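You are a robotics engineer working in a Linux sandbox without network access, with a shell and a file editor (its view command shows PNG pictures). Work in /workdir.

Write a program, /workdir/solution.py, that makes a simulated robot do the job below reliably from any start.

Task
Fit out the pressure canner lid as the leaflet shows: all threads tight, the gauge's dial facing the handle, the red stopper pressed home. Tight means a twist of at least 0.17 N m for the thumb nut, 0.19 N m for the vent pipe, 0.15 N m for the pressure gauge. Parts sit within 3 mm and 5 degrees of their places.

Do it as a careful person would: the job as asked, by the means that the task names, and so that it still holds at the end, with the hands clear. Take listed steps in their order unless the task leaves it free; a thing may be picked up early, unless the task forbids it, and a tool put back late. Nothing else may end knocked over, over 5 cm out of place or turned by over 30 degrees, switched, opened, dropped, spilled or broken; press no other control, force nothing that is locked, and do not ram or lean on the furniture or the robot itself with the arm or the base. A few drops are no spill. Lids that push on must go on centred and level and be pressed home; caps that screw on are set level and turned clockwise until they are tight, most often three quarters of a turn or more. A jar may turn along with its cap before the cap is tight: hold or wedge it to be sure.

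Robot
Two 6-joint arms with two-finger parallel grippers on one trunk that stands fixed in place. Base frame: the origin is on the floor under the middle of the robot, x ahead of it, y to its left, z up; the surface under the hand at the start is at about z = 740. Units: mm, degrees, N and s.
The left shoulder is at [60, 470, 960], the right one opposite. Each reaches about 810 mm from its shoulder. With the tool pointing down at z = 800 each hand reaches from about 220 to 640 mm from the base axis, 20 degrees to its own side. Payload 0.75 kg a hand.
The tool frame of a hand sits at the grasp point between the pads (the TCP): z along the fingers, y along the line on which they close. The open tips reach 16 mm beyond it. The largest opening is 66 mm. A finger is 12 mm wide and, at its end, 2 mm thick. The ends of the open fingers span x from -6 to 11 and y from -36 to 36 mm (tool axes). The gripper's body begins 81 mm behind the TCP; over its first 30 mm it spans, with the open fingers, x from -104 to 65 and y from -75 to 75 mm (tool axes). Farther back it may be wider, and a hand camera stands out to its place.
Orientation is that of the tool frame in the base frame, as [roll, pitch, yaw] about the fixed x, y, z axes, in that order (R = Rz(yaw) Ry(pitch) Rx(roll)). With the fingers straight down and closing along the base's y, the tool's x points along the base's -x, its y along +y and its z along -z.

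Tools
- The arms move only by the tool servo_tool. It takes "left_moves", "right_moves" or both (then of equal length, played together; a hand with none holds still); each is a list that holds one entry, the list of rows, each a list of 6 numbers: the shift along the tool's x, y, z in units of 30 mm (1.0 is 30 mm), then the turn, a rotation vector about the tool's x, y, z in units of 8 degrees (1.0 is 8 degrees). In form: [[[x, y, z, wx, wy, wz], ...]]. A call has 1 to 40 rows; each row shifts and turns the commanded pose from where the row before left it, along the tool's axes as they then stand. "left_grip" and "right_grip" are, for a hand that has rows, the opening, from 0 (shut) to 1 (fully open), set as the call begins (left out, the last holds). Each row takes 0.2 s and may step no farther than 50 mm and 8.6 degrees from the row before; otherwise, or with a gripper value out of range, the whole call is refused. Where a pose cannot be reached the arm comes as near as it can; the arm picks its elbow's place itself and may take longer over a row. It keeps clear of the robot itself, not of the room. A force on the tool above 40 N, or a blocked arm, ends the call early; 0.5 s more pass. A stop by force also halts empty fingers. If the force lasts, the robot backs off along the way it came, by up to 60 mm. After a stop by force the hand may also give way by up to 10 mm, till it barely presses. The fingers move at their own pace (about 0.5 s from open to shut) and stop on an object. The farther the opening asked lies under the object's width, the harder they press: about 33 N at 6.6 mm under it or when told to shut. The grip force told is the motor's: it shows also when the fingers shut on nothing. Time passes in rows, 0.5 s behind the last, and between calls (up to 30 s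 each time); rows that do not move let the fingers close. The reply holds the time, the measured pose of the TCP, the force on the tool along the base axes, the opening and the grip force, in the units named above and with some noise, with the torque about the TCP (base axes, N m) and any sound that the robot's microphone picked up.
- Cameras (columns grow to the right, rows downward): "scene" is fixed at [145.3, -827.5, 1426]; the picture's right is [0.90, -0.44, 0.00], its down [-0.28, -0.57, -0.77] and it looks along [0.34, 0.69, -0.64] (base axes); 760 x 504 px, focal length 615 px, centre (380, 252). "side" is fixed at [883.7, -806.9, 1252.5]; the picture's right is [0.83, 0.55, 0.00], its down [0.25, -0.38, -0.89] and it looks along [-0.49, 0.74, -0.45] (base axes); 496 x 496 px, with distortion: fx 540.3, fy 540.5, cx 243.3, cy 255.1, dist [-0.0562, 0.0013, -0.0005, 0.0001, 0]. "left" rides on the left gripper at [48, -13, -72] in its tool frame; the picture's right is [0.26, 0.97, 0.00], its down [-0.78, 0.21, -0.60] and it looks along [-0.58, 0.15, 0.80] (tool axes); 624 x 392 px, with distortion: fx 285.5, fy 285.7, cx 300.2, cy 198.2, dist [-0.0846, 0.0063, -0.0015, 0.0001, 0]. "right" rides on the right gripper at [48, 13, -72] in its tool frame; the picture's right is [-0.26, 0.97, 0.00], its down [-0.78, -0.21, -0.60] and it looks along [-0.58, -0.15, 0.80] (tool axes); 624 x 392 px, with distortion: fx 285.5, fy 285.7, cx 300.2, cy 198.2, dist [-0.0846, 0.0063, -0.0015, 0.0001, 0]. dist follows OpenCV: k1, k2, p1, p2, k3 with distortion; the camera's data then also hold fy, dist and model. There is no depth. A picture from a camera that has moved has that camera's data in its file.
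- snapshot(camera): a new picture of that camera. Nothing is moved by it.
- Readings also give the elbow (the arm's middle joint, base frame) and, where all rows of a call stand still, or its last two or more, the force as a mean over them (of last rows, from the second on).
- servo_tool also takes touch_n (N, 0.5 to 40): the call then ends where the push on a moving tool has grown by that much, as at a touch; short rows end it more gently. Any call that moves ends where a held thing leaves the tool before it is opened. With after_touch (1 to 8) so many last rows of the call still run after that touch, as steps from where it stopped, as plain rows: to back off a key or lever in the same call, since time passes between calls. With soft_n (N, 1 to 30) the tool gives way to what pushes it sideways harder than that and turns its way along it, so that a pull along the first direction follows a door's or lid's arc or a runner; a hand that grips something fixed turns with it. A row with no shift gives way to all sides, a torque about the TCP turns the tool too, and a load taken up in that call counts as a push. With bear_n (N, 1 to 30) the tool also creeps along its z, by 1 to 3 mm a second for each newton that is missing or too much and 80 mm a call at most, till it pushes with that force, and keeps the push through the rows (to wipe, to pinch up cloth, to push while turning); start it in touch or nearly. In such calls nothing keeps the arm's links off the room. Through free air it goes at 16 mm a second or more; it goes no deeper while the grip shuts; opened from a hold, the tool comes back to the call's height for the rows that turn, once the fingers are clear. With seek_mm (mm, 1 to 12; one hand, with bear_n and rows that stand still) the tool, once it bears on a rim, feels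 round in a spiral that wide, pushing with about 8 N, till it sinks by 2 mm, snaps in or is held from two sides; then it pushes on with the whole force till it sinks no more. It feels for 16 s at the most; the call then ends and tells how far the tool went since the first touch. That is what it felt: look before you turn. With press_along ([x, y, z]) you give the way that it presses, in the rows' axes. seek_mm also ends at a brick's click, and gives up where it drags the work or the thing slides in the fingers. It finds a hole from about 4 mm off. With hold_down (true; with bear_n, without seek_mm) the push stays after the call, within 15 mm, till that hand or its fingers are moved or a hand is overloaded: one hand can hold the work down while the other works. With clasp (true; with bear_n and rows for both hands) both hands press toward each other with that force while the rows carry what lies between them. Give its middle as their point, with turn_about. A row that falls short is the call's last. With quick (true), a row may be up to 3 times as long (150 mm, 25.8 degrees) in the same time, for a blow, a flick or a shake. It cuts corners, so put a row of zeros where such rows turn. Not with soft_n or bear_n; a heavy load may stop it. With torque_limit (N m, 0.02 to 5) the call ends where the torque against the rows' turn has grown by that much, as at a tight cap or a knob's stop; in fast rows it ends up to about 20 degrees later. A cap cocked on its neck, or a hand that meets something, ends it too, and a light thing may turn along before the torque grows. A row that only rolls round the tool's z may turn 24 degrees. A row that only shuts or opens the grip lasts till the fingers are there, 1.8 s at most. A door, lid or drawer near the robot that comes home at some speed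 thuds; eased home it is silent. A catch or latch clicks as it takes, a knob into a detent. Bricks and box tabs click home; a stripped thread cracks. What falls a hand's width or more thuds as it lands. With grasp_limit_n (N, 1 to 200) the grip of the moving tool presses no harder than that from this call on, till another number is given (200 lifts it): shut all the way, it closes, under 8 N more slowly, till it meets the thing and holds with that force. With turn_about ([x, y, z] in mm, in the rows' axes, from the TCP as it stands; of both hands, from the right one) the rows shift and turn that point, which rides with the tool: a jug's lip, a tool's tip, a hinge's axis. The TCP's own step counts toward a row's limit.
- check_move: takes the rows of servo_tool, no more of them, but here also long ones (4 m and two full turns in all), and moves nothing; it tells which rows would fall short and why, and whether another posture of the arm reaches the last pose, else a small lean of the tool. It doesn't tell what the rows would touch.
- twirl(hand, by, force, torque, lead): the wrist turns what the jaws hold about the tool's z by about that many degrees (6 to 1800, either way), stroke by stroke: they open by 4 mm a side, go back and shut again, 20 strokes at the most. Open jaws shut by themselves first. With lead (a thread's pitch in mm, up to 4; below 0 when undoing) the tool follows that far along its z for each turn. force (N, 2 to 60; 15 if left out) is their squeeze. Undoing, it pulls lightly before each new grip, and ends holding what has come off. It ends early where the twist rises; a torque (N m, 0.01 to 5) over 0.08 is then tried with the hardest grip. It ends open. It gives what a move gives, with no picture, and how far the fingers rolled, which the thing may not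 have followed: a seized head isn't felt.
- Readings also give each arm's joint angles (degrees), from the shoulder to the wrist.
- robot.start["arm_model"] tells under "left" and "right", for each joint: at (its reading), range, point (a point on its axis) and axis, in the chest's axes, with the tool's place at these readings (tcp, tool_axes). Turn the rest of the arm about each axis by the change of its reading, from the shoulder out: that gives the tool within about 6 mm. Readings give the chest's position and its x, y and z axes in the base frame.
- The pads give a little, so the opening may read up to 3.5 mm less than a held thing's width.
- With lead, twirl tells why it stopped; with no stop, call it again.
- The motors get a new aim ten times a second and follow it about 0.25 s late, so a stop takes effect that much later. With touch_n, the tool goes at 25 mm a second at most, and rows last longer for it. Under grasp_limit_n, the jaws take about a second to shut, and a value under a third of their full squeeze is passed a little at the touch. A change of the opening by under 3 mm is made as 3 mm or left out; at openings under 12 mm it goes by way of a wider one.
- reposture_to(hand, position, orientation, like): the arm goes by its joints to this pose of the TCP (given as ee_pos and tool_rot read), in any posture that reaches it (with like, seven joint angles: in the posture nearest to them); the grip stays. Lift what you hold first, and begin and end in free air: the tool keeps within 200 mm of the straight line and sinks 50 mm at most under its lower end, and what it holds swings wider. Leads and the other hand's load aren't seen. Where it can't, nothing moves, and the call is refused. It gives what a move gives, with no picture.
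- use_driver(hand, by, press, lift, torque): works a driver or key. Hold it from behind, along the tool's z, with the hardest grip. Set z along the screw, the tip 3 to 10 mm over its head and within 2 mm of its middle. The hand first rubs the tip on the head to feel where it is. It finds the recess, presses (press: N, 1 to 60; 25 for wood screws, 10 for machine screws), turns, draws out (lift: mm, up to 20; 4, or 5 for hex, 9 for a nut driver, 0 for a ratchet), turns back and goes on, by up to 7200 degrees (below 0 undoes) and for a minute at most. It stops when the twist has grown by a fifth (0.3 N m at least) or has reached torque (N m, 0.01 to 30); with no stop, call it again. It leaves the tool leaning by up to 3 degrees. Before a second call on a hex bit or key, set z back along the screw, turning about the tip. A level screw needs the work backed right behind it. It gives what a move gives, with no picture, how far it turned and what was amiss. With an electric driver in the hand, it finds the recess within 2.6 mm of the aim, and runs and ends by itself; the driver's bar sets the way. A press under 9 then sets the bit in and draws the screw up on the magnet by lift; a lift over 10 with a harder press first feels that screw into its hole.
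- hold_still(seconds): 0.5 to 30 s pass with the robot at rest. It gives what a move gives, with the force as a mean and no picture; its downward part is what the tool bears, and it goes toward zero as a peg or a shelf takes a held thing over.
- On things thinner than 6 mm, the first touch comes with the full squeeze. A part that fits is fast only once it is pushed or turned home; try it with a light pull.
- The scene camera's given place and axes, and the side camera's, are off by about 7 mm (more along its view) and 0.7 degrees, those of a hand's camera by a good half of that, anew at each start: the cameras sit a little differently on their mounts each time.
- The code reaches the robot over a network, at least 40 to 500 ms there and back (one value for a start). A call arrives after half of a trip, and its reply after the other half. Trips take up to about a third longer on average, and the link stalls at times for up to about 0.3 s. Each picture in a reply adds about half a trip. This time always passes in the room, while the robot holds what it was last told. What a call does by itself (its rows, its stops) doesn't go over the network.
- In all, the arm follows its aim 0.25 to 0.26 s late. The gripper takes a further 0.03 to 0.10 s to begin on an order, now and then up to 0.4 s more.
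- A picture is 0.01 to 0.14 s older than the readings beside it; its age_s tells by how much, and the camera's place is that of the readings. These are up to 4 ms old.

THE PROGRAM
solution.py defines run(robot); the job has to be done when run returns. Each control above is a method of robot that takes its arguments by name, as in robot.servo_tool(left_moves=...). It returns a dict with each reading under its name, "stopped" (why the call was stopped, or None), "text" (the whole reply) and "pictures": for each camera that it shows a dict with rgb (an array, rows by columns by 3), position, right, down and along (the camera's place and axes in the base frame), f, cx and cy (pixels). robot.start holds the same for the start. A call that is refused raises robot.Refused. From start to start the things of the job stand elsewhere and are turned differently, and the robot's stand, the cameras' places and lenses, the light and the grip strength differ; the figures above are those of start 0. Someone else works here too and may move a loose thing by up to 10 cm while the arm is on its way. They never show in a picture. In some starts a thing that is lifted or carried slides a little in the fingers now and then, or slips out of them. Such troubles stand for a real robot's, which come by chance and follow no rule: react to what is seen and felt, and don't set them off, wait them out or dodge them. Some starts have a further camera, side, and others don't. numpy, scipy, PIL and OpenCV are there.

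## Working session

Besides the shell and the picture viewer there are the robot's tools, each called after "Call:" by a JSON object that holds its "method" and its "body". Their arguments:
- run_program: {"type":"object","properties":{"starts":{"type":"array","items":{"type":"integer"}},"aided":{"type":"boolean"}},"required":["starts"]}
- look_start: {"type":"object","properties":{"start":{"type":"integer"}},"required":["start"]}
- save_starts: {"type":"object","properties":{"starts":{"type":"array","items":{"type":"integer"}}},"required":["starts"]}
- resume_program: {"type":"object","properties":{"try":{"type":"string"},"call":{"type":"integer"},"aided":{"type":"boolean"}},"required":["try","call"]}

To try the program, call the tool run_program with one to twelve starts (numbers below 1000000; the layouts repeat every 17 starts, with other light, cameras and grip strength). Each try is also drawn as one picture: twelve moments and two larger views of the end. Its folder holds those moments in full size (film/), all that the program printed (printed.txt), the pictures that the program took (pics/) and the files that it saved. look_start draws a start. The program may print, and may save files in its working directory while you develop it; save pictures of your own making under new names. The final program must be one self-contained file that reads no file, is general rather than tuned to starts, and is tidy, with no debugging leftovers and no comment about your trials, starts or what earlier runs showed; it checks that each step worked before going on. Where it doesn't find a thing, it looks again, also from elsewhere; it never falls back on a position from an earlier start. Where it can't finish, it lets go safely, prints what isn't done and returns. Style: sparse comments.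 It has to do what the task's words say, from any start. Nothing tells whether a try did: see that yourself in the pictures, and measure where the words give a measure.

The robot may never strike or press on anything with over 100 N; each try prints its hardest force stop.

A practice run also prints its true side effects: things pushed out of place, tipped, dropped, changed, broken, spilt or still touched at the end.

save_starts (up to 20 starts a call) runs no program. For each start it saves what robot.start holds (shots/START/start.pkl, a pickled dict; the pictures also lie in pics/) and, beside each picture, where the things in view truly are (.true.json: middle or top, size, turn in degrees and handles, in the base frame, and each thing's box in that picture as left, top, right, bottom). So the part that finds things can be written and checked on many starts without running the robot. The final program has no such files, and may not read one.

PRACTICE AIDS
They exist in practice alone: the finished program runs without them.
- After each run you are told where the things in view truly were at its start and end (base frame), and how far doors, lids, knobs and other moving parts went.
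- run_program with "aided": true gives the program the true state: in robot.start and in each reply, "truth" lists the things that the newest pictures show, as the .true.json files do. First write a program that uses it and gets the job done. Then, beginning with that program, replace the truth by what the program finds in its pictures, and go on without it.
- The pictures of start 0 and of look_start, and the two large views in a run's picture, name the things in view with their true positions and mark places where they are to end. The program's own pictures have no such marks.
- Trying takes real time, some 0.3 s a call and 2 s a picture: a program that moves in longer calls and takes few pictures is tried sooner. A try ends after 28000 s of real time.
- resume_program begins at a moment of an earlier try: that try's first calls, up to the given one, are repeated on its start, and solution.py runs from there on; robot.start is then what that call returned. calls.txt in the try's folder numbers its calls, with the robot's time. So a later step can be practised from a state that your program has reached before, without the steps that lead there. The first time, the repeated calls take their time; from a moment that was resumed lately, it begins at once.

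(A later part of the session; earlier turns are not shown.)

```bash
cd /workdir; cat src/f_finder.py src/g_scene.py
```

```text
# ---------------------------------------------------------------- finding things

# Middle and spread of each tone: logarithms of red over green, blue over green and brightness, against a middle grey.
TONES = {'table': ((-0.125, -0.02, -0.1), (0.045, 0.05, 0.35)), 'board': ((0.11, -0.25, 0), (0.08, 0.1, 0.3)),
         'steel': ((0.015, -0.015, 0.05), (0.04, 0.06, 0.35)), 'dark': ((0.02, -0.04, -1.15), (0.1, 0.11, 0.3)),
         'brass': ((0.23, -1.07, -0.45), (0.14, 0.32, 0.6)), 'blue': ((-0.55, 0.31, -0.25), (0.15, 0.1, 0.5)),
         'red': ((1.2, -0.17, -0.7), (0.3, 0.16, 0.5))}
TONE = {name: k for k, name in enumerate(TONES)}
SLANTS = 8
CORNER, EXTENT, CELL = np.array([150.0, -720.0]), (720, 1440), 3
GRID = np.dstack(np.mgrid[:EXTENT[0]:CELL, :EXTENT[1]:CELL]) + CORNER


def level(z):
    return np.dstack([GRID, np.broadcast_to(z, GRID.shape[:2])])


def log_colour(rgb):
    red, green, blue = np.moveaxis(np.log(rgb.astype(np.float32) + 4), -1, 0)
    return np.stack([red - green, blue - green, (red + green + blue) / 3], -1)


def seen_from_above(view, points):
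    pixels, offset = view.project(points), view.eye - points
    return pixels, view.shows(pixels) & (offset[..., 2] > 0.45 * np.linalg.norm(offset, axis=-1))


def middle_grey(views):
    """How a camera renders the lid's grey, which is the commonest hue beside that of the table."""
    colours = []
    for view in views:
        pixels, seen = seen_from_above(view, level(TABLE_Z)[50:200:3, ::3])
        colours.append(log_colour(sample(view.rgb, pixels))[seen])
    colours = np.vstack(colours)
    counts, reds, blues = np.histogram2d(colours[:, 0], colours[:, 1], 80, [(-0.4, 0.4)] * 2)
    pairs = ndimage.gaussian_filter(counts, 1) * (1 + np.roll(ndimage.gaussian_filter(counts, 3), (12, 2), (0, 1)))
    row, column = np.unravel_index(pairs.argmax(), counts.shape)
    return np.array([reds[row] + 0.005, blues[column] + 0.005, np.median(colours[:, 2])])


def layers(view):
    """Per pixel, from 0 to 255: how likely each tone is, then how clear an edge of each slant is."""
    if view.layers is None:
        colour = log_colour(cv2.GaussianBlur(view.rgb, (0, 0), 0.7)) - view.model.grey
        odds = np.array([np.exp(-0.5 * (((colour - middle) / spread) ** 2).sum(2)) for middle, spread in np.float32([*TONES.values()])])
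        edges = []
        for x, y, _ in np.float32([bearing(180 * k / SLANTS) for k in range(SLANTS)]):
            across, along = view.slope_y * x - view.slope_x * y, view.slope_x * x + view.slope_y * y
            energy = (across ** 2 - 3 * along ** 2).sum(2).clip(0)
            edges.append(cv2.GaussianBlur(energy / (energy + 50), (0, 0), 0.8))
        view.layers = np.uint8(255 * np.concatenate([odds / (odds.sum(0) + 0.01), edges]) * (view.clear > 0))
    return view.layers


def votes(views, z):
    """How much of each tone, and lastly of edges, the views show over each place at these heights."""
    points = level(z)
    total, count = np.zeros((len(TONES) + SLANTS, *GRID.shape[:2]), np.float32), np.zeros(GRID.shape[:2])
    for view in views:
        pixels, seen = seen_from_above(view, points)
        column, row = np.rint(pixels[seen]).astype(int).T
        total[:, seen] += layers(view)[:, row, column]
        count += seen
    return np.concatenate([total[:len(TONES)], total[None, len(TONES):].sum(1)]) / (255 * np.maximum(count, 2))


def disc(radius):
    span = np.arange(-int(radius) - 1, int(radius) + 2)
    return np.float32(np.hypot(span[:, None], span) <= radius)


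def oblong(length, width, turn, span):
    steps = np.arange(-(span // CELL), span // CELL + 1) * CELL
    along, across = np.moveaxis(np.dstack(np.meshgrid(steps, steps, indexing='ij')) @ rot(turn * EZ)[:2, :2], -1, 0)
    return np.float32((np.abs(along) < length / 2) & (np.abs(across) < width / 2))


def stand_out(image, inner, outer, rest):
    """The mean of an image over one mask, plus that of another image over the rim that a wider mask adds."""
    rim = outer - np.pad(inner, (len(outer) - len(inner)) // 2)
    return cv2.filter2D(np.float32(image), -1, inner / inner.sum()) + cv2.filter2D(np.float32(rest), -1, rim / rim.sum())


def match(shape, place, view, shifts):
    """How well a view shows the shape's edges and tones, for each shift of its pose."""
    eye = apply(inverse(place), view.eye)
    points, tangents, outward, owner = outline(shape, eye)
    some = np.linspace(0, len(points) - 1, min(len(points), 70)).astype(int)
    pixels, along, out = (view.project(apply(place, points[some] + 0.1 * step)) for step in (0, tangents[some], outward[some]))
    along = unit(along - pixels)
    normals = along[:, ::-1] * [1, -1]
    normals *= np.sign((normals * (out - pixels)).sum(1, keepdims=True))
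    slant = np.rint(np.arctan2(along[:, 1], along[:, 0]) * SLANTS / np.pi).astype(int) % SLANTS
    tone = np.array([TONE.get(solid.tone, -1) for solid in shape])[owner[some]]
    beyond = 2 * (points + outward)[some] - eye
    rim = (tone >= 0) & outward[some].any(1) & ~np.any([solid.hides(eye, beyond) for solid in shape], 0)
    layer = np.r_[len(TONES) + slant, tone[rim], tone[rim]]
    weight = np.r_[np.full(len(some), 1 / len(some)), np.repeat([0.5, -0.5], rim.sum()) / max(rim.sum(), 1)]
    at = np.vstack([pixels, (pixels - 2 * normals)[rim], (pixels + 2.5 * normals)[rim]])
    middle = apply(place, points.mean(0))
    at = np.rint(at + (view.project(middle + shifts) - view.project(middle))[:, None]).astype(int)
    return layers(view)[layer, at[..., 1].clip(0, view.shape[0] - 1), at[..., 0].clip(0, view.shape[1] - 1)] @ weight / 255


def best_views(views, point, count=5):
    around = point + 14 * np.array([0 * EX, EX, -EX, EY, -EY])
    views = [v for v in views if v.eye[2] > point[2] + 30 and v.shows(v.project(around)).mean() > 0.7]
    return sorted(views, key=lambda v: norm(v.eye - point) ** 2 / (v.eye[2] - point[2]))[:count]


def search(shape, places, views, reach, rise, tipping=0.3, tries=3):
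    """The pose near one of the places that fits the views best, and its score (about 1 for a clear find)."""
    if not views:
        return places[0], 0.0
    flat, heights = np.arange(-reach, reach + 1, 2.0), np.arange(-rise, rise + 1, 3.0)
    shifts = np.array(list(itertools.product(flat, flat, heights)))
    scores = np.array([sum(match(shape, place, view, shifts) for view in views) for place in places])
    found = []
    for k in np.argsort(-scores.max(1))[:tries]:
        start = shifted(places[k], shifts[scores[k].argmax()])
        place, share, _ = fit(shape, start, views, (4, 4, 4, tipping, tipping, 10), REACHES[2 * (tipping < 1):])
        found.append((place, share / 2 + np.mean([match(shape, place, view, np.zeros((1, 3))) for view in views])))
    return max(found, key=lambda f: f[1])


def lightness(view, place, points):
    return log_colour(sample(view.rgb, view.project(apply(place, points))))[:, 2]


def faces(view, place, point, normal):
    """How squarely a view sees a face."""
    point = apply(place, point)
    return max(0.0, unit(view.eye - point) @ place[:3, :3] @ normal - 0.3) * view.shows(view.project(point))


def right_way_round(kind, place, views):
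    """Settles what the outline leaves open: the end of a nut that has the hole, the side of a gauge that has the dial."""
    ring = np.array([bearing(angle) for angle in range(0, 360, 20)])
    if kind is NUT:
        other = place @ kind.flip
        doubt = [sum(faces(v, p, 0 * EZ, -EZ) * (lightness(v, p, 1.8 * ring).mean() - np.median(lightness(v, p, 7 * ring)) + 0.35)
                     for v in views) for p in (place, other)]
        return other if doubt[1] < doubt[0] else place
    if kind in (WASHER, RING) and tilt(place) > 90:
        return place @ kind.flip
    return place


def search_part(kind, point, ground, views):
    """Tries a part in all its attitudes on the ground, with its mark near a point. Leaning has to fit clearly better."""
    def places(tilts):
        return [pose(np.r_[point - (r @ kind.mark)[:2], ground - (kind.points @ r[2]).min()], r) for r in kind.attitudes(tilts)]

    views, reach = best_views(views, np.r_[point, ground + 12]), 8 if kind.patch > 7 else 6
    place, score = max((search(kind.shape, places([rest]), views, reach, 9, 0.1) for rest in kind.rests), key=lambda f: f[1])
    other, rival = search(kind.shape, [place] + places(kind.leans), views, reach, 9, 10, 4)
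    if rival > score + 0.04:
        place, score = other, rival
    return right_way_round(kind, place, views), score


def find_lid(views, ground, shape):
    steel, table = ground[TONE['steel']], ground[TONE['table']] + ground[TONE['board']]
    score = stand_out(steel, disc(125 / CELL), disc(160 / CELL), table)
    centre = np.r_[GRID[np.unravel_index(score.argmax(), score.shape)], TABLE_Z]
    views = best_views(views, centre + LID_TOP * EZ, 8)
    if not views:
        raise Trouble('the lid is not in view')
    centre = fit(LID_BODY, pose(centre), views, (15, 15, 3, 0.3, 0.3, 0.01), (16, 12, 8, 6, 4, 3, 2))[0][:3, 3]
    place, score = search(shape[len(LID_BODY):], pose(centre) @ spun(np.arange(0, 360, 3.0)), views, 2, 3)
    if score < 0.45:
        raise Trouble('the lid is not recognised')
    return fit(shape, upright(place), views, (3, 3, 3, 0.05, 0.05, 2), (4, 3, 2, 2, 1.5))[0]


def find_boards(views, ground):
    headings, boards = np.arange(-90, 90, 3.0), []
    scores = np.array([stand_out(ground[TONE['board']], oblong(300, 220, turn, 216), oblong(340, 260, turn, 216),
                                 ground[TONE['table']]) for turn in headings])
    while scores.max() > 1.1:
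        turn, *cell = np.unravel_index(scores.argmax(), scores.shape)
        centre = np.r_[GRID[tuple(cell)], BOARD_Z]
        scores[:, np.linalg.norm(GRID - centre[:2], axis=2) < 200] = 0
        boards.append(fit(BOARD, pose(centre) @ spun(headings[turn]), best_views(views, centre, 8), (6, 6, 3, 0.4, 0.4, 3))[0])
    return boards


def patches(kind, ground, views, free):
    """Places, the likeliest first, where the views agree on a patch of the kind's tone."""
    scores = []
    for rise in {round((attitude @ kind.mark)[2] - (kind.points @ attitude[2]).min(), -1) for attitude in kind.attitudes(kind.rests)}:
        tones = votes(views, ground + rise + 2)
        image = (tones[TONE[kind.tone]] + 0.5 * tones[-1] * (kind is PIPE)) * free
        if kind is HANDLE:
            scores += [stand_out(image, oblong(138, 20, turn, 99), oblong(170, 50, turn, 99), -image) for turn in range(0, 180, 6)]
        else:
            scores.append(ndimage.gaussian_filter(image, kind.patch / CELL) - ndimage.gaussian_filter(image, 2 * kind.patch / CELL))
    best = np.max(scores, 0) * free
    peaks = np.argwhere((best == ndimage.maximum_filter(best, 7)) & (best > 0.015))
    return sorted(map(tuple, peaks), key=lambda cell: -best[cell])


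# ---------------------------------------------------------------- what lies where

class Part:
    """One part: where it is, the arm that holds it, and its pose in that hand or on the lid."""

    def __init__(self, kind):
        self.kind, self.place, self.arm, self.in_hand, self.on_lid = kind, None, None, None, None

    @property
    def middle(self):
        return apply(self.place, self.kind.middle)


def raised(heights, shape):
    """A height map of 1 mm cells with these solids on it."""
    heights = heights.copy()
    for solid in shape:
        low, high = (np.clip(c - CORNER, 0, EXTENT).astype(int)
                     for c in (solid.corners[:, :2].min(0), solid.corners[:, :2].max(0) + 2))
        window = np.s_[low[0]:high[0], low[1]:high[1]]
        heights[window] = np.maximum(heights[window], solid.top(*(np.mgrid[window] + CORNER[:, None, None])))
    return heights


def look_up(image, points):
    cells = np.rint(points[..., :2] - CORNER).astype(int).clip(0, np.array(EXTENT) - 1)
    return image[cells[..., 0], cells[..., 1]]


class Scene:
    """The table, the boards, the lid and the parts."""

    def __init__(self):
        self.parts = [Part(kind) for kind in KINDS for _ in range(kind.count)]
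        self.lid = self.ground = self.table = None

    def place_lid(self, place):
        self.lid = place
        for part in self.parts:
            if part.on_lid is not None:
                part.place = place @ part.on_lid

    def lid_shape(self, without=None):
        """The lid with what is on it, in its own frame."""
        return LID + [solid for part in self.parts if part.on_lid is not None and part is not without
                      for solid in moved(part.kind.shape, part.on_lid)]

    def loose_shape(self, without=None):
        return [solid for part in self.parts if part.place is not None and part.on_lid is None and not part.arm
                and part is not without for solid in moved(part.kind.shape, part.place)]

    def heights(self, without=None):
        return raised(self.ground, moved(self.lid_shape(without), self.lid) + self.loose_shape(without))

    def read(self, views):
        """Finds everything that is neither held nor fitted in a set of views."""
        tones = votes(views, BOARD_Z - 2)
        self.place_lid(find_lid(views, tones, self.lid_shape()))
        boards = find_boards(views, tones)
        self.map_ground(tones, boards)
        for part in self.parts:
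            if part.on_lid is None and not part.arm:
                part.place = None
        for kind in KINDS:
            self.find(kind, views)
        for board in boards:
            self.add_fixtures(board, tones)

    def map_ground(self, tones, boards):
        """The bare table, and the heights of what else stands on it: the white leaflet counts as a ramp."""
        level_z = np.mean([self.lid[2, 3]] + [board[2, 3] + TABLE_Z - BOARD_Z for board in boards])
        self.ground = raised(np.full(EXTENT, level_z, np.float32), [s for board in boards for s in moved(BOARD, board)])
        covered = raised(self.ground, moved(LID_BODY, self.lid))[::CELL, ::CELL] > level_z + 1
        known = ndimage.binary_opening((tones[TONE['table']] > 0.45) | ndimage.binary_dilation(covered, iterations=3), disc(3))
        known = ndimage.binary_propagation(covered, mask=known)
        hull = cv2.fillConvexPoly(np.zeros(known.shape, np.uint8), cv2.convexHull(np.argwhere(known)[:, ::-1].astype(np.int32)), 1)
        strange = ndimage.binary_opening(~known & (np.maximum.accumulate(known, 0) > 0), disc(12))
        white = strange & (ndimage.uniform_filter(tones[TONE['steel']], 9) > 0.4)
        white = ndimage.binary_opening(white, disc(12))
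        run = np.cumsum(strange & (np.maximum.accumulate(white, 0) > 0), 0) * CELL
        extra = np.maximum(1.45 * run + 15 * (run > 0), 65 * strange)
        self.ground = self.ground + np.kron(extra, np.ones((CELL, CELL))).astype(np.float32)
        self.table = (hull > 0) & ~strange

    def add_fixtures(self, board, tones):
        washers = np.array([p.place[:3, 3] for p in self.parts if p.kind is WASHER and p.place is not None] + [0 * EZ])
        ways = [board, board @ spun(180.0)]
        racks = [way for way in ways if np.linalg.norm(apply(way, WASHER_STANDS)[:, None] - washers, axis=2).min() < 6]
        plain = np.kron(tones[TONE['board']], np.ones((CELL, CELL)))
        pegs = min((moved(PEG, way) for way in ways), key=lambda peg: look_up(plain, edge_points(peg)).mean())
        self.ground = raised(self.ground, moved(WASHER_RACK, racks[0]) if racks else pegs)

    def find(self, kind, views, near=None):
        """Looks for the missing parts of a kind, anywhere or only near a point."""
        missing = [part for part in self.parts if part.kind is kind and part.place is None]
        if not missing:
            return
        ground = raised(self.ground, moved(LID_BODY, self.lid))[::CELL, ::CELL]
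        others = moved(self.lid_shape()[len(LID_BODY):], self.lid) + self.loose_shape()
        free = ndimage.binary_dilation(self.table, iterations=5) & (raised(0 * self.ground, others)[::CELL, ::CELL] == 0)
        if near is not None:
            free &= np.linalg.norm(GRID - near[:2], axis=2) < 130
        finds = []
        for cell in patches(kind, ground, views, free)[:14 if kind is PIPE else 6]:
            place, score = search_part(kind, GRID[cell], ground[cell], views)
            if score > 0.85 * kind.sure and gap(others, apply(place, [kind.middle, kind.mark])) > 0:
                finds.append((score, place))
            finds = [f for f in finds if not any(g[0] > f[0] and norm(apply(f[1] - g[1], kind.middle)) < 16 for g in finds)]
            if sum(score > kind.sure for score, _ in finds) >= len(missing):
                break
        for part, (part.score, part.place) in zip(missing, sorted(finds, key=lambda f: -f[0])):
            pass
```

```bash
cd /workdir; cat src/h_plan.py; cat dev/mk.sh dev/rec.py dev/lib.py dev/e13.py dev/par.sh
```

```text
# ---------------------------------------------------------------- choosing grasps

PAD = 1.5
BODY = [block((-108, 70), (-80, 80), (-115, -76), spacing=14), block((32, 66), (-30, 30), (-80, -57), spacing=10),
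        rod(50, -250, -115, sides=8, spacing=30)]
PALM = np.array(list(itertools.product(range(-95, 60, 15), range(-60, 61, 15), [-76])))
PASSING, LID_MOVE = 6.0, 5.0


@functools.lru_cache(None)
class Hand:
    """The room that a hand takes while it opens from a width."""

    def __init__(self, width):
        self.width, self.opening = width, min(width + 12, FULL_OPENING)
        self.shape = fingers(width, self.opening - width) + BODY
        self.points = np.vstack([edge_points(self.shape), PALM])

    def gap_to(self, other, tools):
        """The gap to another hand, for each of its poses in this hand's frame."""
        return np.minimum(gap(self.shape, apply(tools, other.points[::2])), gap(other.shape, apply(inverse(tools), self.points[::2])))


class Relief:
    """Tells how much room there is over a height map."""

    def __init__(self, heights):
        self.tight, self.loose = (cv2.dilate(np.float32(heights), np.uint8(disc(r))) for r in (1.5, 5.5))

    def room(self, tools, points, loose=True):
        points = apply(tools, points)
        return (points[..., 2] - look_up(self.loose if loose else self.tight, points)).min(-1)

    def cost(self, tools, points):
        tight, loose = self.room(tools, points, False), self.room(tools, points)
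        return np.where(tight < -0.7, np.inf, 0.5 * (2 - tight).clip(0) + 0.2 * (1 - loose).clip(0, 10))


class Grasp:
    """A way to hold a part, but for its spin about the part's axis."""

    def __init__(self, hold, rank, lean, depth):
        self.middle, closing, width = hold
        self.hand, self.screws = Hand(width), rank == 0 and lean == 0
        self.tool = pose(self.middle, pointing_down(heading(closing) - 90, lean)) @ pose([-PAD, 0, -depth])
        self.cost = 0.3 * rank + 0.3 * (depth - 10.5)


@functools.lru_cache(None)
def grasps(kind):
    every = [Grasp(hold, rank, lean, depth) for rank, hold in enumerate(kind.holds)
             for lean in range(-180, 180, 15) for depth in (10.5, 13.5)]
    return [g for g in every if gap(Hand(g.hand.width + 2).shape, apply(inverse(g.tool), kind.points)) > -0.3]


def passing_costs(kind, tool, hand):
    """For a hand that holds a part at this tool pose: the cost of each grasp of the other hand, and its pose."""
    quarters = kind.spins[::6] if kind.round else kind.spins
    if kind.round:
        quarters = spun(heading(tool[:3, 1]) - 90) @ quarters
    costs, poses = [], []
    for grasp in grasps(kind):
        tools, cost = quarters @ grasp.tool, np.full(len(quarters), np.inf)
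        apart = tools[:, :3, 2] @ tool[:3, 2] < 0.3
        if apart.any():
            room = hand.gap_to(grasp.hand, inverse(tool) @ tools[apart])
            cost[apart] = np.where(room < 1.5, np.inf, PASSING + grasp.cost + 8 / room.clip(1, 12))
        costs.append(cost.min())
        poses.append(tools[cost.argmin()])
    return np.array(costs), poses


@functools.lru_cache(None)
def passing_row(kind, index):
    grasp = grasps(kind)[index]
    return passing_costs(kind, grasp.tool, grasp.hand)[0]


def pose_costs(arm, tools, hand, relief):
    """What speaks against each pose: the joints' ends, there and a little higher, lean, and things in the way."""
    lean = np.degrees(np.arccos((-tools[..., 2, 2]).clip(-1, 1)))
    cost, some = np.full(lean.shape, np.inf), lean < 58
    if some.any():
        cost[some] = 2 * (arm.model.strain(tools[some]) + arm.model.strain(shifted(tools[some], 40 * EZ))) + (lean[some] / 30) ** 2
    some = np.isfinite(cost)
    if some.any():
        cost[some] += relief.cost(tools[some], hand.points)
    return cost


def level_frame(kind, place):
    """The pose of a part, a round one spun so that its y axis is level."""
    return pose(place[:3, 3], frame_along(place[:3, 2], EZ if tilt(place) % 180 > 3 else EX)) if kind.round else place


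def pick_options(arm, part, relief):
    """For each grasp: its least cost, and the tool's pose. The handle may be taken a little askew."""
    place, costs, poses = level_frame(part.kind, part.place), [], []
    banks = np.array([0, 6, -6, 12, -12] if part.kind is HANDLE else [0])
    for grasp in grasps(part.kind):
        askew = pose(grasp.middle, rot(np.outer(banks, EY))) @ pose(-np.array(grasp.middle))
        tools = place @ part.kind.spins[:, None] @ askew @ grasp.tool
        cost = pose_costs(arm, tools, grasp.hand, relief) + grasp.cost + np.abs(banks) / 3
        costs.append(cost.min())
        poses.append(tools.reshape(-1, 4, 4)[cost.argmin()])
    return np.array(costs), poses


class Route:
    """What it costs to get a part to its goal from each grasp of each arm, passing it on twice at most."""

    def __init__(self, arms, kind, goals, threaded, relief):
        self.kind, self.other = kind, dict(zip(arms, arms[::-1]))
        self.direct = {arm: np.array([pose_costs(arm, goals @ g.tool, g.hand, relief).min() if g.screws or not threaded
                                      else np.inf for g in grasps(kind)]) for arm in arms}

    def onward(self):
        """The cost from each grasp with no more than one passing."""
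        costs = {}
        for arm, other in self.other.items():
            ends = [k for k in np.argsort(self.direct[other])[:12] if np.isfinite(self.direct[other][k])]
            costs[arm] = np.min([self.direct[arm]] + [passing_row(self.kind, k) + self.direct[other][k] for k in ends], 0)
        return costs

    def best_pick(self, options):
        """The arm, the grasp's number and the whole cost."""
        def cheapest(costs):
            return min(((arm, c.argmin(), c.min()) for arm, c in costs.items()), key=lambda choice: choice[2])

        choice = cheapest({arm: costs + self.direct[arm] for arm, costs in options.items()})
        if choice[2] > PASSING + 2:
            choice = cheapest({arm: costs + self.onward[arm] for arm, costs in options.items()})
        if choice[2] > 2 * PASSING + 4:
            for arm, costs in options.items():
                for k in np.argsort(costs)[:12]:
                    total = costs[k] + (passing_row(self.kind, k) + self.onward[self.other[arm]]).min()
                    choice = (arm, k, total) if total < choice[2] else choice
        return choice


def meeting(part, taker, taken, hands, lid, relief):
    """The pose of a held part at which the other arm can best take it; `taken` is that tool's pose on the part."""
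    giver, given = part.arm, inverse(part.in_hand)
    turns = np.array(list(itertools.product((0, -25, 25), (0, -25, 25), range(0, 360, 20))), float)
    ways = (rot(turns[:, :1] * EZ) @ rot(turns[:, 1:2] * EX) @ frame_along(giver.side * EY) @ rot(turns[:, 2:] * EZ)
            @ frame_along(taken[:3, 2] - given[:3, 2]).T)
    spots = np.array([[max(lid[0, 3] + ahead, 380), lid[1, 3] / 2, z] for ahead in (0, -50) for z in (860, 890, 920, 950, 990)])
    places = (pose(spots[:, None], ways) @ pose(-part.kind.middle)).reshape(-1, 4, 4)
    cost = places[:, 2, 3] / 60 + 2 * (places @ taken @ taker.model.mount())[:, 2, 2].clip(-0.3)
    for arm, grip, hand in zip((giver, taker), (given, taken), hands):
        for back in (0, 90):
            tools = places @ grip @ pose(-back * EZ)
            cost += 2 * arm.model.strain(tools)
            some = np.isfinite(cost)
            cost[some] += np.where(relief.room(tools[some], hand.points[::3]) < 20, np.inf, 0)
    return places[cost.argmin()] if np.isfinite(cost.min()) else None


def viewpoint(arms, point, relief, earlier):
    """An arm and a tool pose from which to see a point well, and from another side than the earlier views."""
    turns = np.array([pointing_down(facing, lean) for facing in range(0, 360, 20) for lean in (0, 18, 36)])
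    spots = np.array([[-8, 0, 60], [-25, 0, 90], [-70, 0, 110], [-130, 0, 150]])
    tools = (pose(point, turns)[:, None] @ pose(-spots)).reshape(-1, 4, 4)
    costs = []
    for arm in arms:
        sight = (tools @ arm.model.mount())[:, :3, 3] - point
        line = point + unit(sight)[:, None] * np.arange(28, 130, 3)[:, None]
        cost = (2 * arm.model.strain(tools) + np.linalg.norm(sight, axis=1) / 40 + 8 * np.abs(unit(sight)[:, 2] - 0.78)
                + np.abs(arm.chain.solve(tools) - arm.q).max(1) / 150 + 5 * (line[..., 2] < look_up(relief.loose, line)).any(1))
        for view in earlier:
            cost += 12 * (unit(sight) @ unit(view.eye - point) - 0.6).clip(0) + 1.5 * (view.model is not arm.model)
        costs.append(np.where(relief.room(tools, Hand(FULL_OPENING).points[::2]) < 15, np.inf, cost))
    if not np.isfinite(np.min(costs)):
        raise Trouble('no camera can get a look there')
    which, best = np.unravel_index(np.argmin(costs), np.shape(costs))
    return arms[which], tools[best]
#!/bin/bash
cd /workdir; cat src/*.py dev/rec.py "$@" > solution.py; python3 -c "import ast;ast.parse(open('solution.py').read())"


import pickle, time
class Rec:
    def __init__(s, robot):
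        s.r=robot; s.start=robot.start; s.Refused=robot.Refused; s.log=[]; s.n=0; s.truth={}; s.notes=[]
    def __getattr__(s, name):
        def f(**k):
            s.n+=1
            r=getattr(s.r,name)(**k)
            d={a:b for a,b in r.items() if a not in('pictures',)}
            d['pictures']={c:{a:b for a,b in p.items() if a!='rgb'} for c,p in r.get('pictures',{}).items()}
            s.log.append((name,k,d)); s.lastreply=r
            return r
        return f
    def save(s):
        pickle.dump(dict(log=s.log,notes=s.notes,start={a:b for a,b in s.start.items() if a!='pictures'}),open('log.pkl','wb'))
np.set_printoptions(precision=2,suppress=True,linewidth=220)
def run(robot):
    r=Rec(robot)
    try: experiment(r)
    finally: r.save()
import glob,sys,pickle,time,os
sys.path.insert(0,'/workdir/dev')
from mont import mont
exec(compile(''.join(open(f).read() for f in sorted(glob.glob('/workdir/src/*.py'))),'/tmp/all.py','exec'))
open('/tmp/all.py','w').write(''.join(open(f).read() for f in sorted(glob.glob('/workdir/src/*.py'))))
np.set_printoptions(precision=2,suppress=True,linewidth=220)
def rpy(a): return Rotation.from_euler('xyz',a,degrees=True).as_matrix()
def load(run,models=None):
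    """views (in order) and the log"""
    if not run.startswith('runs/'): run=glob.glob('/workdir/runs/%s*'%run)[0]
    L=pickle.load(open(run+'/log.pkl','rb'))
    pngs=[f for f in sorted(glob.glob(run+'/pics/*.png'),key=lambda f:int(os.path.basename(f).split('_')[0])) if not os.path.basename(f).startswith('000')]
    models=models or {h:ArmModel(h) for h in HANDS}
    V=[];last=L['start'];k=0
    for n,(name,kw,d) in enumerate(L['log']):
        if 'left_ee_pos' in d: last=d
        for c,p in d['pictures'].items():
            f=pngs[k];k+=1; assert c in f
            if c in HANDS:
                p=dict(p,rgb=cv2.imread(f)[...,::-1].copy()); v=View(p,models[c],last[c+'_grip_width']); v.call=n+1; v.file=f; v.truth=d.get('truth'); V.append(v)
    return V,L,models
def load5():
    V,L,mod=load('005'); c=pickle.load(open('/workdir/dev/cal_7.pkl','rb'))
    for h in HANDS: mod[h].values=c[h].copy()
    for v in V: v.update()
    return V,L,mod
def tri(obs):
    rays=np.array([v.rays([p])[0] for v,p in obs]);eyes=np.array([v.eye for v,p in obs])
    A=np.eye(3)-rays[:,:,None]*rays[:,None]; x=np.linalg.solve(A.sum(0),np.einsum('nij,nj->i',A,eyes))
    return x,np.array([norm(v.project(x)-p) for v,p in obs])
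def crop(v,p,half,size=300,lines=(),up=True):
    """magnified crop about the 3D point p, half = half width in mm"""
    c=v.project(p); d=(np.asarray(p)-v.eye)@v.camera[:3,2]; h=half*285/max(d,1); s=size/(2*h)
    M=np.array([[s,0,size/2-s*c[0]],[0,s,size/2-s*c[1]]])
    if up: M=np.array([[-1,0,size-1],[0,-1,size-1]])@np.vstack([M,[0,0,1]])
    im=cv2.warpAffine(v.rgb[...,::-1],M,(size,size),flags=cv2.INTER_CUBIC)
    for pts,col in lines:
        if len(pts)==0: continue
        u=(v.project(pts) if np.shape(pts)[-1]==3 else np.asarray(pts))@M[:,:2].T+M[:,2]
        for x in u.reshape(-1,2):
            if np.abs(x).max()<5000: cv2.circle(im,tuple(np.round(x*8).astype(int).tolist()),6,col,-1,cv2.LINE_AA,3)
    return im
def label(im,t): cv2.putText(im,str(t),(3,14),0,0.5,(0,0,255),1,cv2.LINE_AA); return im
def measure(build,p,T,views,reaches=(5,4,3,2,2,1.5,1.5),spread=(5,5,5,5,5,.01),out=None,half=30,centre=(0,0,0),pw=0.3,size=300):
    from scipy.spatial import cKDTree
    p=np.array(p,float); T0=T.copy()
    def edges(p,T):
        sh=build(p)
        for v in views:
            P,t,o,own=outline(sh,apply(inverse(T),v.eye)); P=apply(T,P); u=v.project(P)
            yield v,u,unit((v.project(P+0.1*t@T[:3,:3].T)-u)[:,::-1]*[1,-1])
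    mv=lambda T,x: pose(T[:3,3]+x[:3],rot(x[3:6])@T[:3,:3])
    for reach in reaches:
        obs=[];idx=[]
        for v,u,n in edges(p,T):
            ok=v.shows(u); u=u[ok];n=n[ok]
            if len(u)<3: obs.append(np.zeros((0,2))); continue
            st=np.arange(-reach,reach+.01,0.1); S=edge_strength(v,u,n,st); b=(S*np.exp(-(st/reach/2)**2)).argmax(1); g=(S.max(1)>5)&(b>0)&(b<len(st)-1)
            obs.append((u+st[b][:,None]*n)[g])
        def res(x):
            o=[]
            for (v,u,n),ob in zip(edges(p+x[6:],mv(T,x)),obs):
                j=cKDTree(u).query(ob)[1]; o.append(((ob-u[j])*n[j]).sum(1))
            return np.concatenate(o)
        x=np.zeros(6+len(p)); r=res(x); J=np.array([(res(x+0.02*e)-r)/0.02 for e in np.eye(len(x))]).T
        w=1/(1+(r/(reach/2))**2)**2*(np.abs(J).max(1)<8)
        Pr=np.diag(np.r_[1/np.square(spread),np.full(len(p),pw)])
        dr=np.r_[T[:3,3]-T0[:3,3],rotvec(T[:3,:3]@T0[:3,:3].T),np.zeros(len(p))]
        x=-np.linalg.solve(J.T@(w[:,None]*J)+Pr,J.T@(w*r)+Pr@dr); p=p+x[6:]; T=mv(T,x)
    print('med %.2f'%np.median(np.abs(r)),'p',p,'at',T[:3,3],'z',T[:3,2],'x',T[:3,0])
    return p,T,[crop(v,apply(T,centre),half,size,[(u,(255,0,255))]) for v,u,n in edges(p,T)]
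import json
def layout(s):
    T={}
    for f in glob.glob(f'/workdir/shots/{s}/pics/*.true.json'):
        for t in json.load(open(f))['things']: T[(t['name'],tuple(t['centre']))]=t
    return [T[k] for k in sorted(T)]
def plot(series,w=900,h=240,title='',dots=True):
    im=np.full((h,w,3),255,np.uint8); X=np.concatenate([s[0] for s in series]);Y=np.concatenate([s[1] for s in series])
    x0,x1,y0,y1=X.min(),X.max(),Y.min(),Y.max(); px=lambda x,y:np.c_[30+(x-x0)/(x1-x0+1e-9)*(w-40),h-10-(y-y0)/(y1-y0+1e-9)*(h-20)].round().astype(np.int32)
    st=10**np.floor(np.log10((y1-y0)/2+1e-9)); st*=5 if (y1-y0)/st>12 else 1
    for g in np.arange(np.ceil(y0/st),y1/st)*st:
        p=px(np.array([x0,x1]),np.array([g,g])); cv2.line(im,tuple(p[0].tolist()),tuple(p[1].tolist()),(225,225,225)); cv2.putText(im,'%g'%round(g,4),(0,int(p[0][1])),0,.33,(0,0,0))
    for (x,y),c in zip(series,[(200,0,0),(0,0,220),(0,150,0),(0,150,200),(150,0,150),(0,0,0)]*9):
        p=px(np.array(x),np.array(y)); cv2.polylines(im,[p],False,c,1,cv2.LINE_AA)
        if dots:
            for q in p: cv2.circle(im,tuple(q.tolist()),2,c,-1)
    cv2.putText(im,title,(40,12),0,.45,(0,0,0)); return im
def survey(s):
    V,L,mod=load(glob.glob('/workdir/runs/01[45]_start%d'%s)[0][9:]); V=[v for k,v in enumerate(V) if k%14 not in(0,4)]
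    c=pickle.load(open('/workdir/dev/data/cal%d.pkl'%s,'rb'))
    for h in HANDS: mod[h].values=c['cal'][h].copy(); mod[h].camera_offset=c['off'][h]
    for v in V: v.update(); mask_fingers(v,5)
    for h in HANDS: mod[h].grey=middle_grey([v for v in V if v.model.hand==h])
    return V,L,mod,c['P']
KIND={'bridge handle':'handle','pressure gauge':'gauge','pressure regulator':'regulator','safety stopper':'stopper','sealing washer':'washer','thumb nut':'nut','vent pipe':'pipe','weight ring':'ring'}
K=dict(handle=HANDLE,gauge=GAUGE,regulator=REGULATOR,stopper=STOPPER,washer=WASHER,nut=NUT,pipe=PIPE,ring=RING); SHAPES={k:v.shape for k,v in K.items()}
HEIGHT={k:max(s.corners[:,2].max() for s in sh) for k,sh in SHAPES.items()}
def extra(reply):
    print('   TEXT:',' | '.join(l for l in reply['text'].split('\n') if not l.startswith(('left_','right_','chest','clock')))[:600])
def experiment(r):
    arms={h:Arm(r,h) for h in HANDS}
    for h in HANDS: arms[h].model.values=np.array(CAL[7][h][0]); arms[h].model.camera_offset=np.array(CAL[7][h][1])
    def to(a,T): a.follow(a.sweep(a.model.motor_angles(T)))
    park=lambda a: to(a,pose([250,450*a.side,1030],pointing_down(0)))
    for a in arms.values(): a.anchor(); park(a)
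    L,R=arms['left'],arms['right']; c=np.array([430,0,960.])
    TL=pose(c+11*EY,frame_along(-EY,-EZ)); TR=pose(c-11*EY,frame_along(EY,EX))
    print(L.model.motor_angles(TL),R.model.motor_angles(TR))
    to(L,shifted(TL,60*EY)); L.grip(24); L.move(TL); L.settle(TL)
    to(R,shifted(TR,-70*EY)); R.grip(40); R.settle(shifted(TR,-70*EY)); R.look(); r.snapshot(camera='scene')
    for d in(40,70,90,120,160):
        extra(r.check_move(right_moves=[[[0,0,d/30,0,0,0]]]))
    for d in(40,25,15,8,0,-6):
        try: R.move(shifted(TR,-d*EY),6,rest=1)
        except Stopped as e: print('stopped',e)
        print(d,R.tool[:3,3]-TR[:3,3],R.force,R.aim-R.q); extra(R.reply)
    R.look(); L.look(); r.snapshot(camera='scene')
    R.grip(24); extra(R.reply); R.send([R.aim]); print(R.tool[:3,3]-TR[:3,3],R.opening); extra(R.reply)
    R.look(); L.look(); r.snapshot(camera='scene')
    R.grip(40); R.move(shifted(TR,-70*EY)); park(R); park(L)
#!/bin/bash
cd /workdir; export OMP_NUM_THREADS=1 OPENBLAS_NUM_THREADS=1
python3 $1 0 1 2 3 4 5 6 7 8 > /tmp/a.txt 2>&1 &  python3 $1 9 10 11 12 13 14 15 16 > /tmp/b.txt 2>&1; wait; cat /tmp/a.txt /tmp/b.txt
```

View /workdir/start0/pics/000_scene.png

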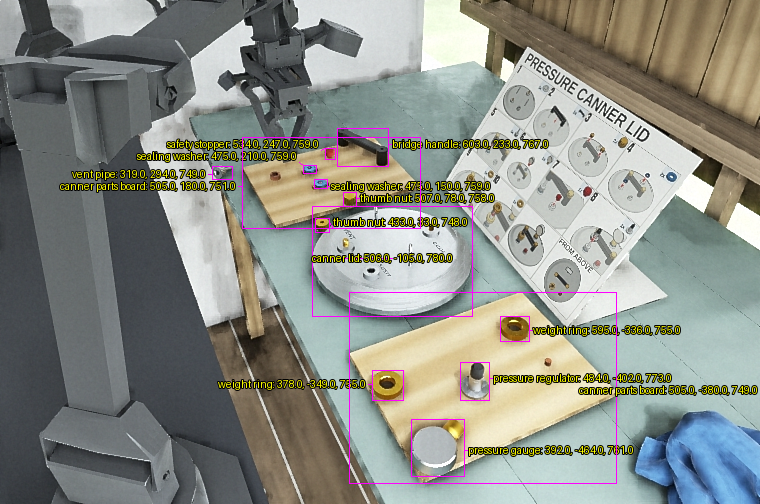

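```bash
cd /workdir; cat dev/t22.py dev/t24.py dev/cal_all.py dev/e12.py dev/x.py dev/e10.py; ls runs v | head -120; ls runs/016_start7 runs/016_start7/*
```

```text
exec(open('/workdir/dev/lib.py').read())
cv2.setNumThreads(1)
_sp=search_part
def search_part(kind,*a):
    r=_sp(kind,*a); LOG.append((kind,*r)); return r
for s in map(int,sys.argv[1:]):
    V,L,mod,P=survey(s); parts,F=pickle.load(open('dev/data/parts%d.pkl'%s,'rb')); lay=layout(s); t0=time.time(); LOG=[]
    S=Scene(); S.read(V); o='%d t%.0f n%d'%(s,time.time()-t0,len(LOG))
    for p in S.parts:
        if p.place is None: o+=' %s-MISSING'%p.kind.name; continue
        t=min((t for t in lay if K.get(KIND.get(t['name'])) is p.kind),key=lambda t:norm(apply(F,t['centre'])-p.middle)); d=norm(apply(F,t['centre'])-p.middle); dt=abs(tilt(p.place)-t['tilt'])
        o+=' %s%.0f'%(KIND[t['name']][:2],100*p.score)+('(d%.0f,t%.0f/%d)'%(d,tilt(p.place),t['tilt']) if d>3.5 or dt>6 else '')
    bad=[(sc,k.name) for k,T,sc in LOG if not any(K.get(KIND.get(t['name'])) is k and norm(apply(F,t['centre'])-apply(T,k.middle))<8 for t in lay)]
    print(o,'| false',' '.join('%s%.0f'%(n[-4:],100*sc) for sc,n in sorted(bad)[::-1][:3]))
    pickle.dump((S.lid,S.ground,S.table,[p.place for p in S.parts]),open('dev/data/scene%d.pkl'%s,'wb'))
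    h=S.heights()[::-3,::-3]; im=cv2.applyColorMap((np.sqrt((h-735).clip(0,250)/250)*255).astype(np.uint8),cv2.COLORMAP_TURBO); im[~S.table[::-1,::-1]]//=2; cv2.imwrite('v/o%02d.png'%s,label(im,s))
exec(open('/workdir/dev/lib.py').read())
cv2.setNumThreads(1)
class FA:
    def __init__(s,h): s.hand=h; s.model=ArmModel(h); s.chain=s.model.chain; s.side=s.chain.side; s.q=s.chain.solve(pose([250,450*s.side,1030],pointing_down(0)))
def scene(s):
    S=Scene(); S.lid,S.ground,S.table,pl=pickle.load(open('dev/data/scene%d.pkl'%s,'rb'))
    for p,T in zip(S.parts,pl): p.place=T
    return S
arms=[FA(h) for h in HANDS]
if __name__=='__main__':
  print({k.name:len(grasps(k)) for k in KINDS},len(Hand(24).points))
  for s in map(int,sys.argv[1:]):
    S=scene(s); o='%2d'%s; t0=time.time()
    for p in S.parts:
        R=Relief(S.heights(p)); opt={a:pick_options(a,p,R) for a in arms}
        o+=' %s'%p.kind.name.split()[-1][:2]+'/'.join('%.1f'%opt[a][0].min() for a in arms).replace('inf','-')
        if p.kind is HANDLE:
            r=Route(arms,p.kind,S.lid@pose([0,0,LID_TOP])@p.kind.spins,False,R); a,k,c=r.best_pick({a:opt[a][0] for a in arms}); T=opt[a][1][k]
            o+='[%s %.1f lean %.0f direct %s]'%(a.hand[0],c,angle_between(T[:3,2],-EZ),'/'.join('%.1f'%r.direct[a].min() for a in arms))
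    print(o,'t%.0f'%(time.time()-t0))
exec(open('/workdir/dev/lib.py').read())
cv2.setNumThreads(1)
for s in map(int,sys.argv[1:]):
    V,L,mod=load(glob.glob('runs/01[45]_start%d'%s)[0]); V=[v for k,v in enumerate(V) if k%14 not in(0,4)]
    t=time.time()
    for h in HANDS: mod[h].camera_offset=np.mean([v.given[:3,3]-L['log'][v.call-2][2][h+'_ee_pos'] for v in V if v.model.hand==h],0)
    for v in V: v.update()
    for v in V: mask_fingers(v,12)
    P,S=feature_tracks(V,[v.clear>0 for v in V]); t1=time.time(); P,e,play,C=adjust(V,P,S)
    good=np.bincount(S[e<1,1].astype(int),minlength=len(P))>=3
    print(s,'pts',len(P),good.sum(),'med %.2f inl %.2f'%(np.median(e),(e<1.2).mean()),'min/view',np.bincount(S[e<1.2,0].astype(int),minlength=24).min(),'play %.3f %.2f'%(np.degrees(play[:,:3]).std(),play[:,3:].std()),'t %.0f %.0f'%(t1-t,time.time()-t1),mod['left'].values[18:],'sd',np.sqrt(np.diag(C))[[0,1,2,3,4,5,12,13,14]])
    pickle.dump(dict(cal={h:mod[h].values for h in HANDS},P=P[good],off={h:mod[h].camera_offset for h in HANDS}),open('dev/data/cal%d.pkl'%s,'wb'))
SURVEY=[(300,510,1000,35,-10,0),(340,420,970,-30,-10,-25),(380,410,990,-90,-25,-5),(420,460,980,-90,-5,-5),(560,400,1000,-10,15,0),(520,280,980,-60,-30,25),(490,230,950,-80,-15,15),(450,10,930,-80,35,-10),(260,0,970,-100,-15,0),(380,0,1010,30,-30,-25),(450,160,990,50,-30,-10),(430,330,1010,50,-25,-25),(250,100,980,-20,-5,-5),(230,80,960,20,35,-25)]
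def experiment(r):
    arms={h:Arm(r,h) for h in HANDS}
    def to(a,T): a.follow(a.sweep(a.model.motor_angles(T)))
    park=lambda a: to(a,pose([250,450*a.side,1030],pointing_down(0)))
    for a in arms.values(): a.anchor(); park(a)
    r.snapshot(camera='scene')
    for a in arms.values():
        for x,y,z,f,l,b in SURVEY:
            to(a,pose([x,y*a.side,z],rot(f*a.side*EZ)@rot(b*a.side*EX)@pointing_down(0,l))); a.look()
        park(a)
CAL={}
def setup(r,start):
    arms={h:Arm(r,h) for h in HANDS}
    for h in HANDS: arms[h].model.values=np.array(CAL[start][h])
    return arms
def tr(r,name,near=None):
    T=[t for t in (r.lastreply if r.log else r.start).get('truth',[]) if name in t['name'] and 'size' in t]
    return [(t['centre'],t['yaw'],t['tilt']) for t in T]
def to(a,T,**k):
    q=a.angles(T)
    if q is None: print('unreachable',T[:3,3]); return False
    s=a.follow(a.sweep(q),**k)
    if s: print(s)
    return True
def park(a): to(a,pose([250,450*a.side,1030],pointing_down(0)))
def hop(a,T,z=900,**k):
    if a.tool[2,3]<z-20: a.move(shifted(a.tool,(z-a.tool[2,3])*EZ))
    to(a,shifted(T,max(z-T[2,3],0)*EZ),**k); a.move(T)
def look(a):
    v=a.look(); mask_fingers(v); return v
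def eye(a,p,facing,up=70,lean=0):
    G=pose(np.array(p)+up*EZ-bearing(facing)*(up-16)*0.4,pointing_down(facing,lean))
    hop(a,G,G[2,3]+10); return look(a)
def hold_pose(p,facing,lean=0,at=(1,0,11)):
    R=pointing_down(facing,lean); return pose(np.array(p)-R@np.array(at,float),R)
def in_hand(a,kind,G):
    v=look(a); T,s,C=fit(SHAPES[kind],v.tool@G,[v],(4,.4,4,1,8,1),(14,10,6,4,3,2,2),v.tool[:3,:3])
    G2=inverse(v.tool)@T; print('in hand',kind,'%.2f'%s,G2[:3,3],'was',G[:3,3],'turn',rotvec(G2[:3,:3]@G[:3,:3].T),'open',a.opening)
    a.robot.notes.append((a.robot.n,kind,T)); return G2
def show(a,tag,G=np.eye(4),ref=np.zeros(3)):
    T=a.tool@G; print('%-8s #%d t=%.1f'%(tag,a.robot.n,a.reply['clock']),T[:3,3]-ref,'tilt',T[:2,2]*57.3,'F',a.force,'M',a.torque,'w',a.opening,a.reply['stopped'] or '')
def extra(a):
    print('   TEXT:',' | '.join(l for l in a.reply['text'].split('\n') if not l.startswith(('left_','right_','chest','clock')))[:700])
CAL[7]={'left': [-0.4907, -0.1635, -0.0573, 1.0226, 0.2608, 2.0544, 0.0, -0.0074, 0.0066, 0.0936, -0.1052, -0.0, 3.5386, -1.3339, -3.5151, 0.219, -0.1313, -0.0435, 0.0094, -0.0911, -0.3135], 'right': [-0.1435, -0.0806, -0.3889, 0.7824, 0.5094, -2.2134, 0.0, 0.0077, -0.0092, 0.0096, -0.0593, -0.0, -5.3368, -3.8863, 6.5923, -0.2903, -0.0983, -0.0329, -0.0094, 0.0911, 0.3134]}
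def resume(r,start):
    arms=setup(r,start)
    for a in arms.values(): a.aim_known=False
    return arms
def locate(a,kind,T,facings=(0,-70),spread=(8,8,3,.1,.1,.1),h=10,up=50):
    vs=[eye(a,apply(T,[0,0,h]),f,up) for f in facings]
    T,s,_=fit(SHAPES[kind],T,vs,spread,(12,8,6,4,3,2,2)); print(kind,'at %.2f'%s,T[:3,3],T[:3,2]); return T
def pick(a,kind,P,T,opening=40,force=200,back=25,up=70):
    pre=shifted(T,-back*T[:3,2]); hop(a,pre,max(pre[2,3],830),opening=opening); a.settle(pre,within=1,height=3,tries=2); a.move(T,6); a.settle(T,(0,0,12),.8,1,3); show(a,'pre',ref=T[:3,3])
    G=inverse(a.tool)@P; a.grip(0,force); show(a,'shut',ref=T[:3,3]); a.move(shifted(a.tool,up*EZ)); return in_hand(a,kind,G)
def upright(p,G,facing):
    """tool pose that has the part upright at p, camera facing so"""
    R=np.linalg.inv(G[:3,:3]); x=-R[:,0]
    return pose(p,rot((facing-heading(x))*EZ))@inverse(G)
def insert(a,kind,G,p,facing,steps,z=880):
    hop(a,upright(p+20*EZ,G,facing),z); a.move(upright(p+5*EZ,G,facing),6); a.settle(upright(p+5*EZ,G,facing),G[:3,3],.6,2.5); G=in_hand(a,kind,G); show(a,'above',G,p)
    for dz in steps:
        a.move(upright(p+dz*EZ,G,facing),1.5,free=False); show(a,'down%g'%dz,G,p)
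    return in_hand(a,kind,G)
def call(a,name,**k):
    a.read(getattr(a.robot,name)(hand=a.hand,**k)); a.forget_aim(); extra(a)
LID7=pose([406.95,19.9,741.5],rot(.55*EZ))
def now(a,name,near):
    """truth after a look near a place"""
    eye(a,np.array([near[0],near[1],760.]),0,110); T=tr(a.robot,name); print(T)
    return np.array(min(T,key=lambda t:norm(np.array(t[0][:2])-near[:2]))[0])
def roll(a,deg,pace=23,**k):
    n=int(abs(deg)/pace)+1; s=a.play([[0,0,0,0,0,deg/n/8]]*n,**k)
    if s: a.aim[5]=a.motors[5]
    else: a.aim[5]-=a.side*deg
    return s
def turnpos(a): return -a.side*a.motors[5]
def sounds(a):
    return [l for l in a.reply['text'].split('\n') if 'sound' in l.lower() or 'heard' in l.lower()]
def find_lid(r,a,guess=None):
    if guess is None:
        eye(a,np.array([380,60*a.side,800.]),-30*a.side,130); c,yaw,_=[t for t in tr(r,'canner lid') if t[0][2]<800][0]; guess=pose([c[0]+1,c[1]+1,741.5],rot((yaw+90.5)*EZ))
    vs=[eye(a,apply(guess,[-30,30*a.side,60]),f*a.side,u) for f,u in((-20,90),(-80,75))]
    T,s,_=fit(LID,guess,vs,(8,8,1.5,.1,.1,4)); print('lid %.2f'%s,T[:3,3],'%.2f'%heading(T[:3,0])); return T
def opened(a,w=45,up=50):
    a.grip(w); a.move(shifted(a.tool,up*EZ))
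def experiment(r):
    arms=resume(r,7); a=arms['left']; park(a)
    lid=find_lid(r,a)
    # slide the lid by the handle
    T=hold_pose(apply(lid,[0,15,LID_TOP+27]),heading(lid[:3,0])-90,0,(2,0,9))
    hop(a,shifted(T,25*EZ),850,opening=45); a.move(T,6); a.settle(T,within=1,tries=2); a.grip(0); show(a,'bar',ref=T[:3,3])
    for k in(1,2,3):
        a.move(shifted(T,[-27*k,0,0]),5,free=False); show(a,'drag',ref=T[:3,3])
    opened(a); lid=find_lid(r,a); print(tr(r,'canner lid')[0])
    for near,site in(((375,250),GAUGE_PORT),((375,310),VENT_PORT)):
        c=now(a,'washer',near); P=locate(a,'washer',pose(c-[0,0,.5]),h=2)
        G=pick(a,'washer',P,hold_pose(apply(P,[0,0,2]),0,0,(2,0,12.5)))
        p=apply(lid,site); G=insert(a,'washer',G,p,-45,(1,-2,-5,-8))
        opened(a); look(a); print(tr(r,'washer'),tr(r,'canner lid')[0])
    # where the pads hold
    c=now(a,'nut',(310,368))
    for x,z in((-9,11),(-6,11),(-3,11),(0,11),(4,11),(8,11),(11,11),(14,11),(2,14),(2,17)):
        c=now0=np.array(min(tr(r,'nut'),key=lambda t:norm(np.array(t[0])-c))[0]); 
        T=hold_pose(c+[0,.8,1],0,0,(x,0,z)); hop(a,shifted(T,12*EZ),T[2,3]+12,opening=40); a.move(T,5); a.settle(T,(0,0,12),.6,1,3)
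        v=look(a); P,s,_=fit(SHAPES['nut'],pose(c-[0,0,7]),[v],(3,3,.5,.1,.1,.1)); g=apply(inverse(v.tool)@P,[0,0,8])
        w1=a.grip(0,6); w2=a.grip(0,200); v=look(a); P,s,_=fit(SHAPES['nut'],P,[v],(6,3,.5,.1,.1,.1),(20,12,8,4,2,2)); print('pad',g,w1,w2,apply(inverse(v.tool)@P,[0,0,8]),'%.2f'%s)
        a.grip(40); look(a)
    opened(a)
runs:
002_start0
003_start3
003_start7
004_start7
005_start7
006_start7
007_start7
008_start7
009_start7
010_start7
011_start7
012_start7
013_start7
014_start0
014_start1
014_start10
014_start11
014_start12
014_start2
014_start3
014_start4
014_start5
014_start6
014_start8
014_start9
015_start13
015_start14
015_start15
015_start16
015_start7
016_start7

v:
a.png
b.png
m.png
o00.png
o01.png
o02.png
o03.png
o04.png
o05.png
o06.png
o07.png
o08.png
o09.png
o10.png
o11.png
o12.png
o13.png
o14.png
o15.png
o16.png
runs/016_start7/calls.txt
runs/016_start7/film.png
runs/016_start7/log.pkl
runs/016_start7/printed.txt
runs/016_start7/solution.py

runs/016_start7:
calls.txt
film
film.png
log.pkl
pics
printed.txt
solution.py

runs/016_start7/film:
00_0s.png
01_7s.png
02_12s.png
03_17s.png
04_24s.png
05_29s.png
06_35s.png
07_38s.png
08_41s.png
09_50s.png
10_55s.png
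11_55s.png

runs/016_start7/pics:
000_left.json
000_left.png
000_right.json
000_right.png
000_scene.json
000_scene.png
000_side.json
000_side.png
022_right.json
022_right.png
024_scene.json
024_scene.png
037_right.json
037_right.png
038_left.json
038_left.png
039_scene.json
039_scene.png
042_right.json
042_right.png
043_left.json
043_left.png
044_scene.json
044_scene.png
```

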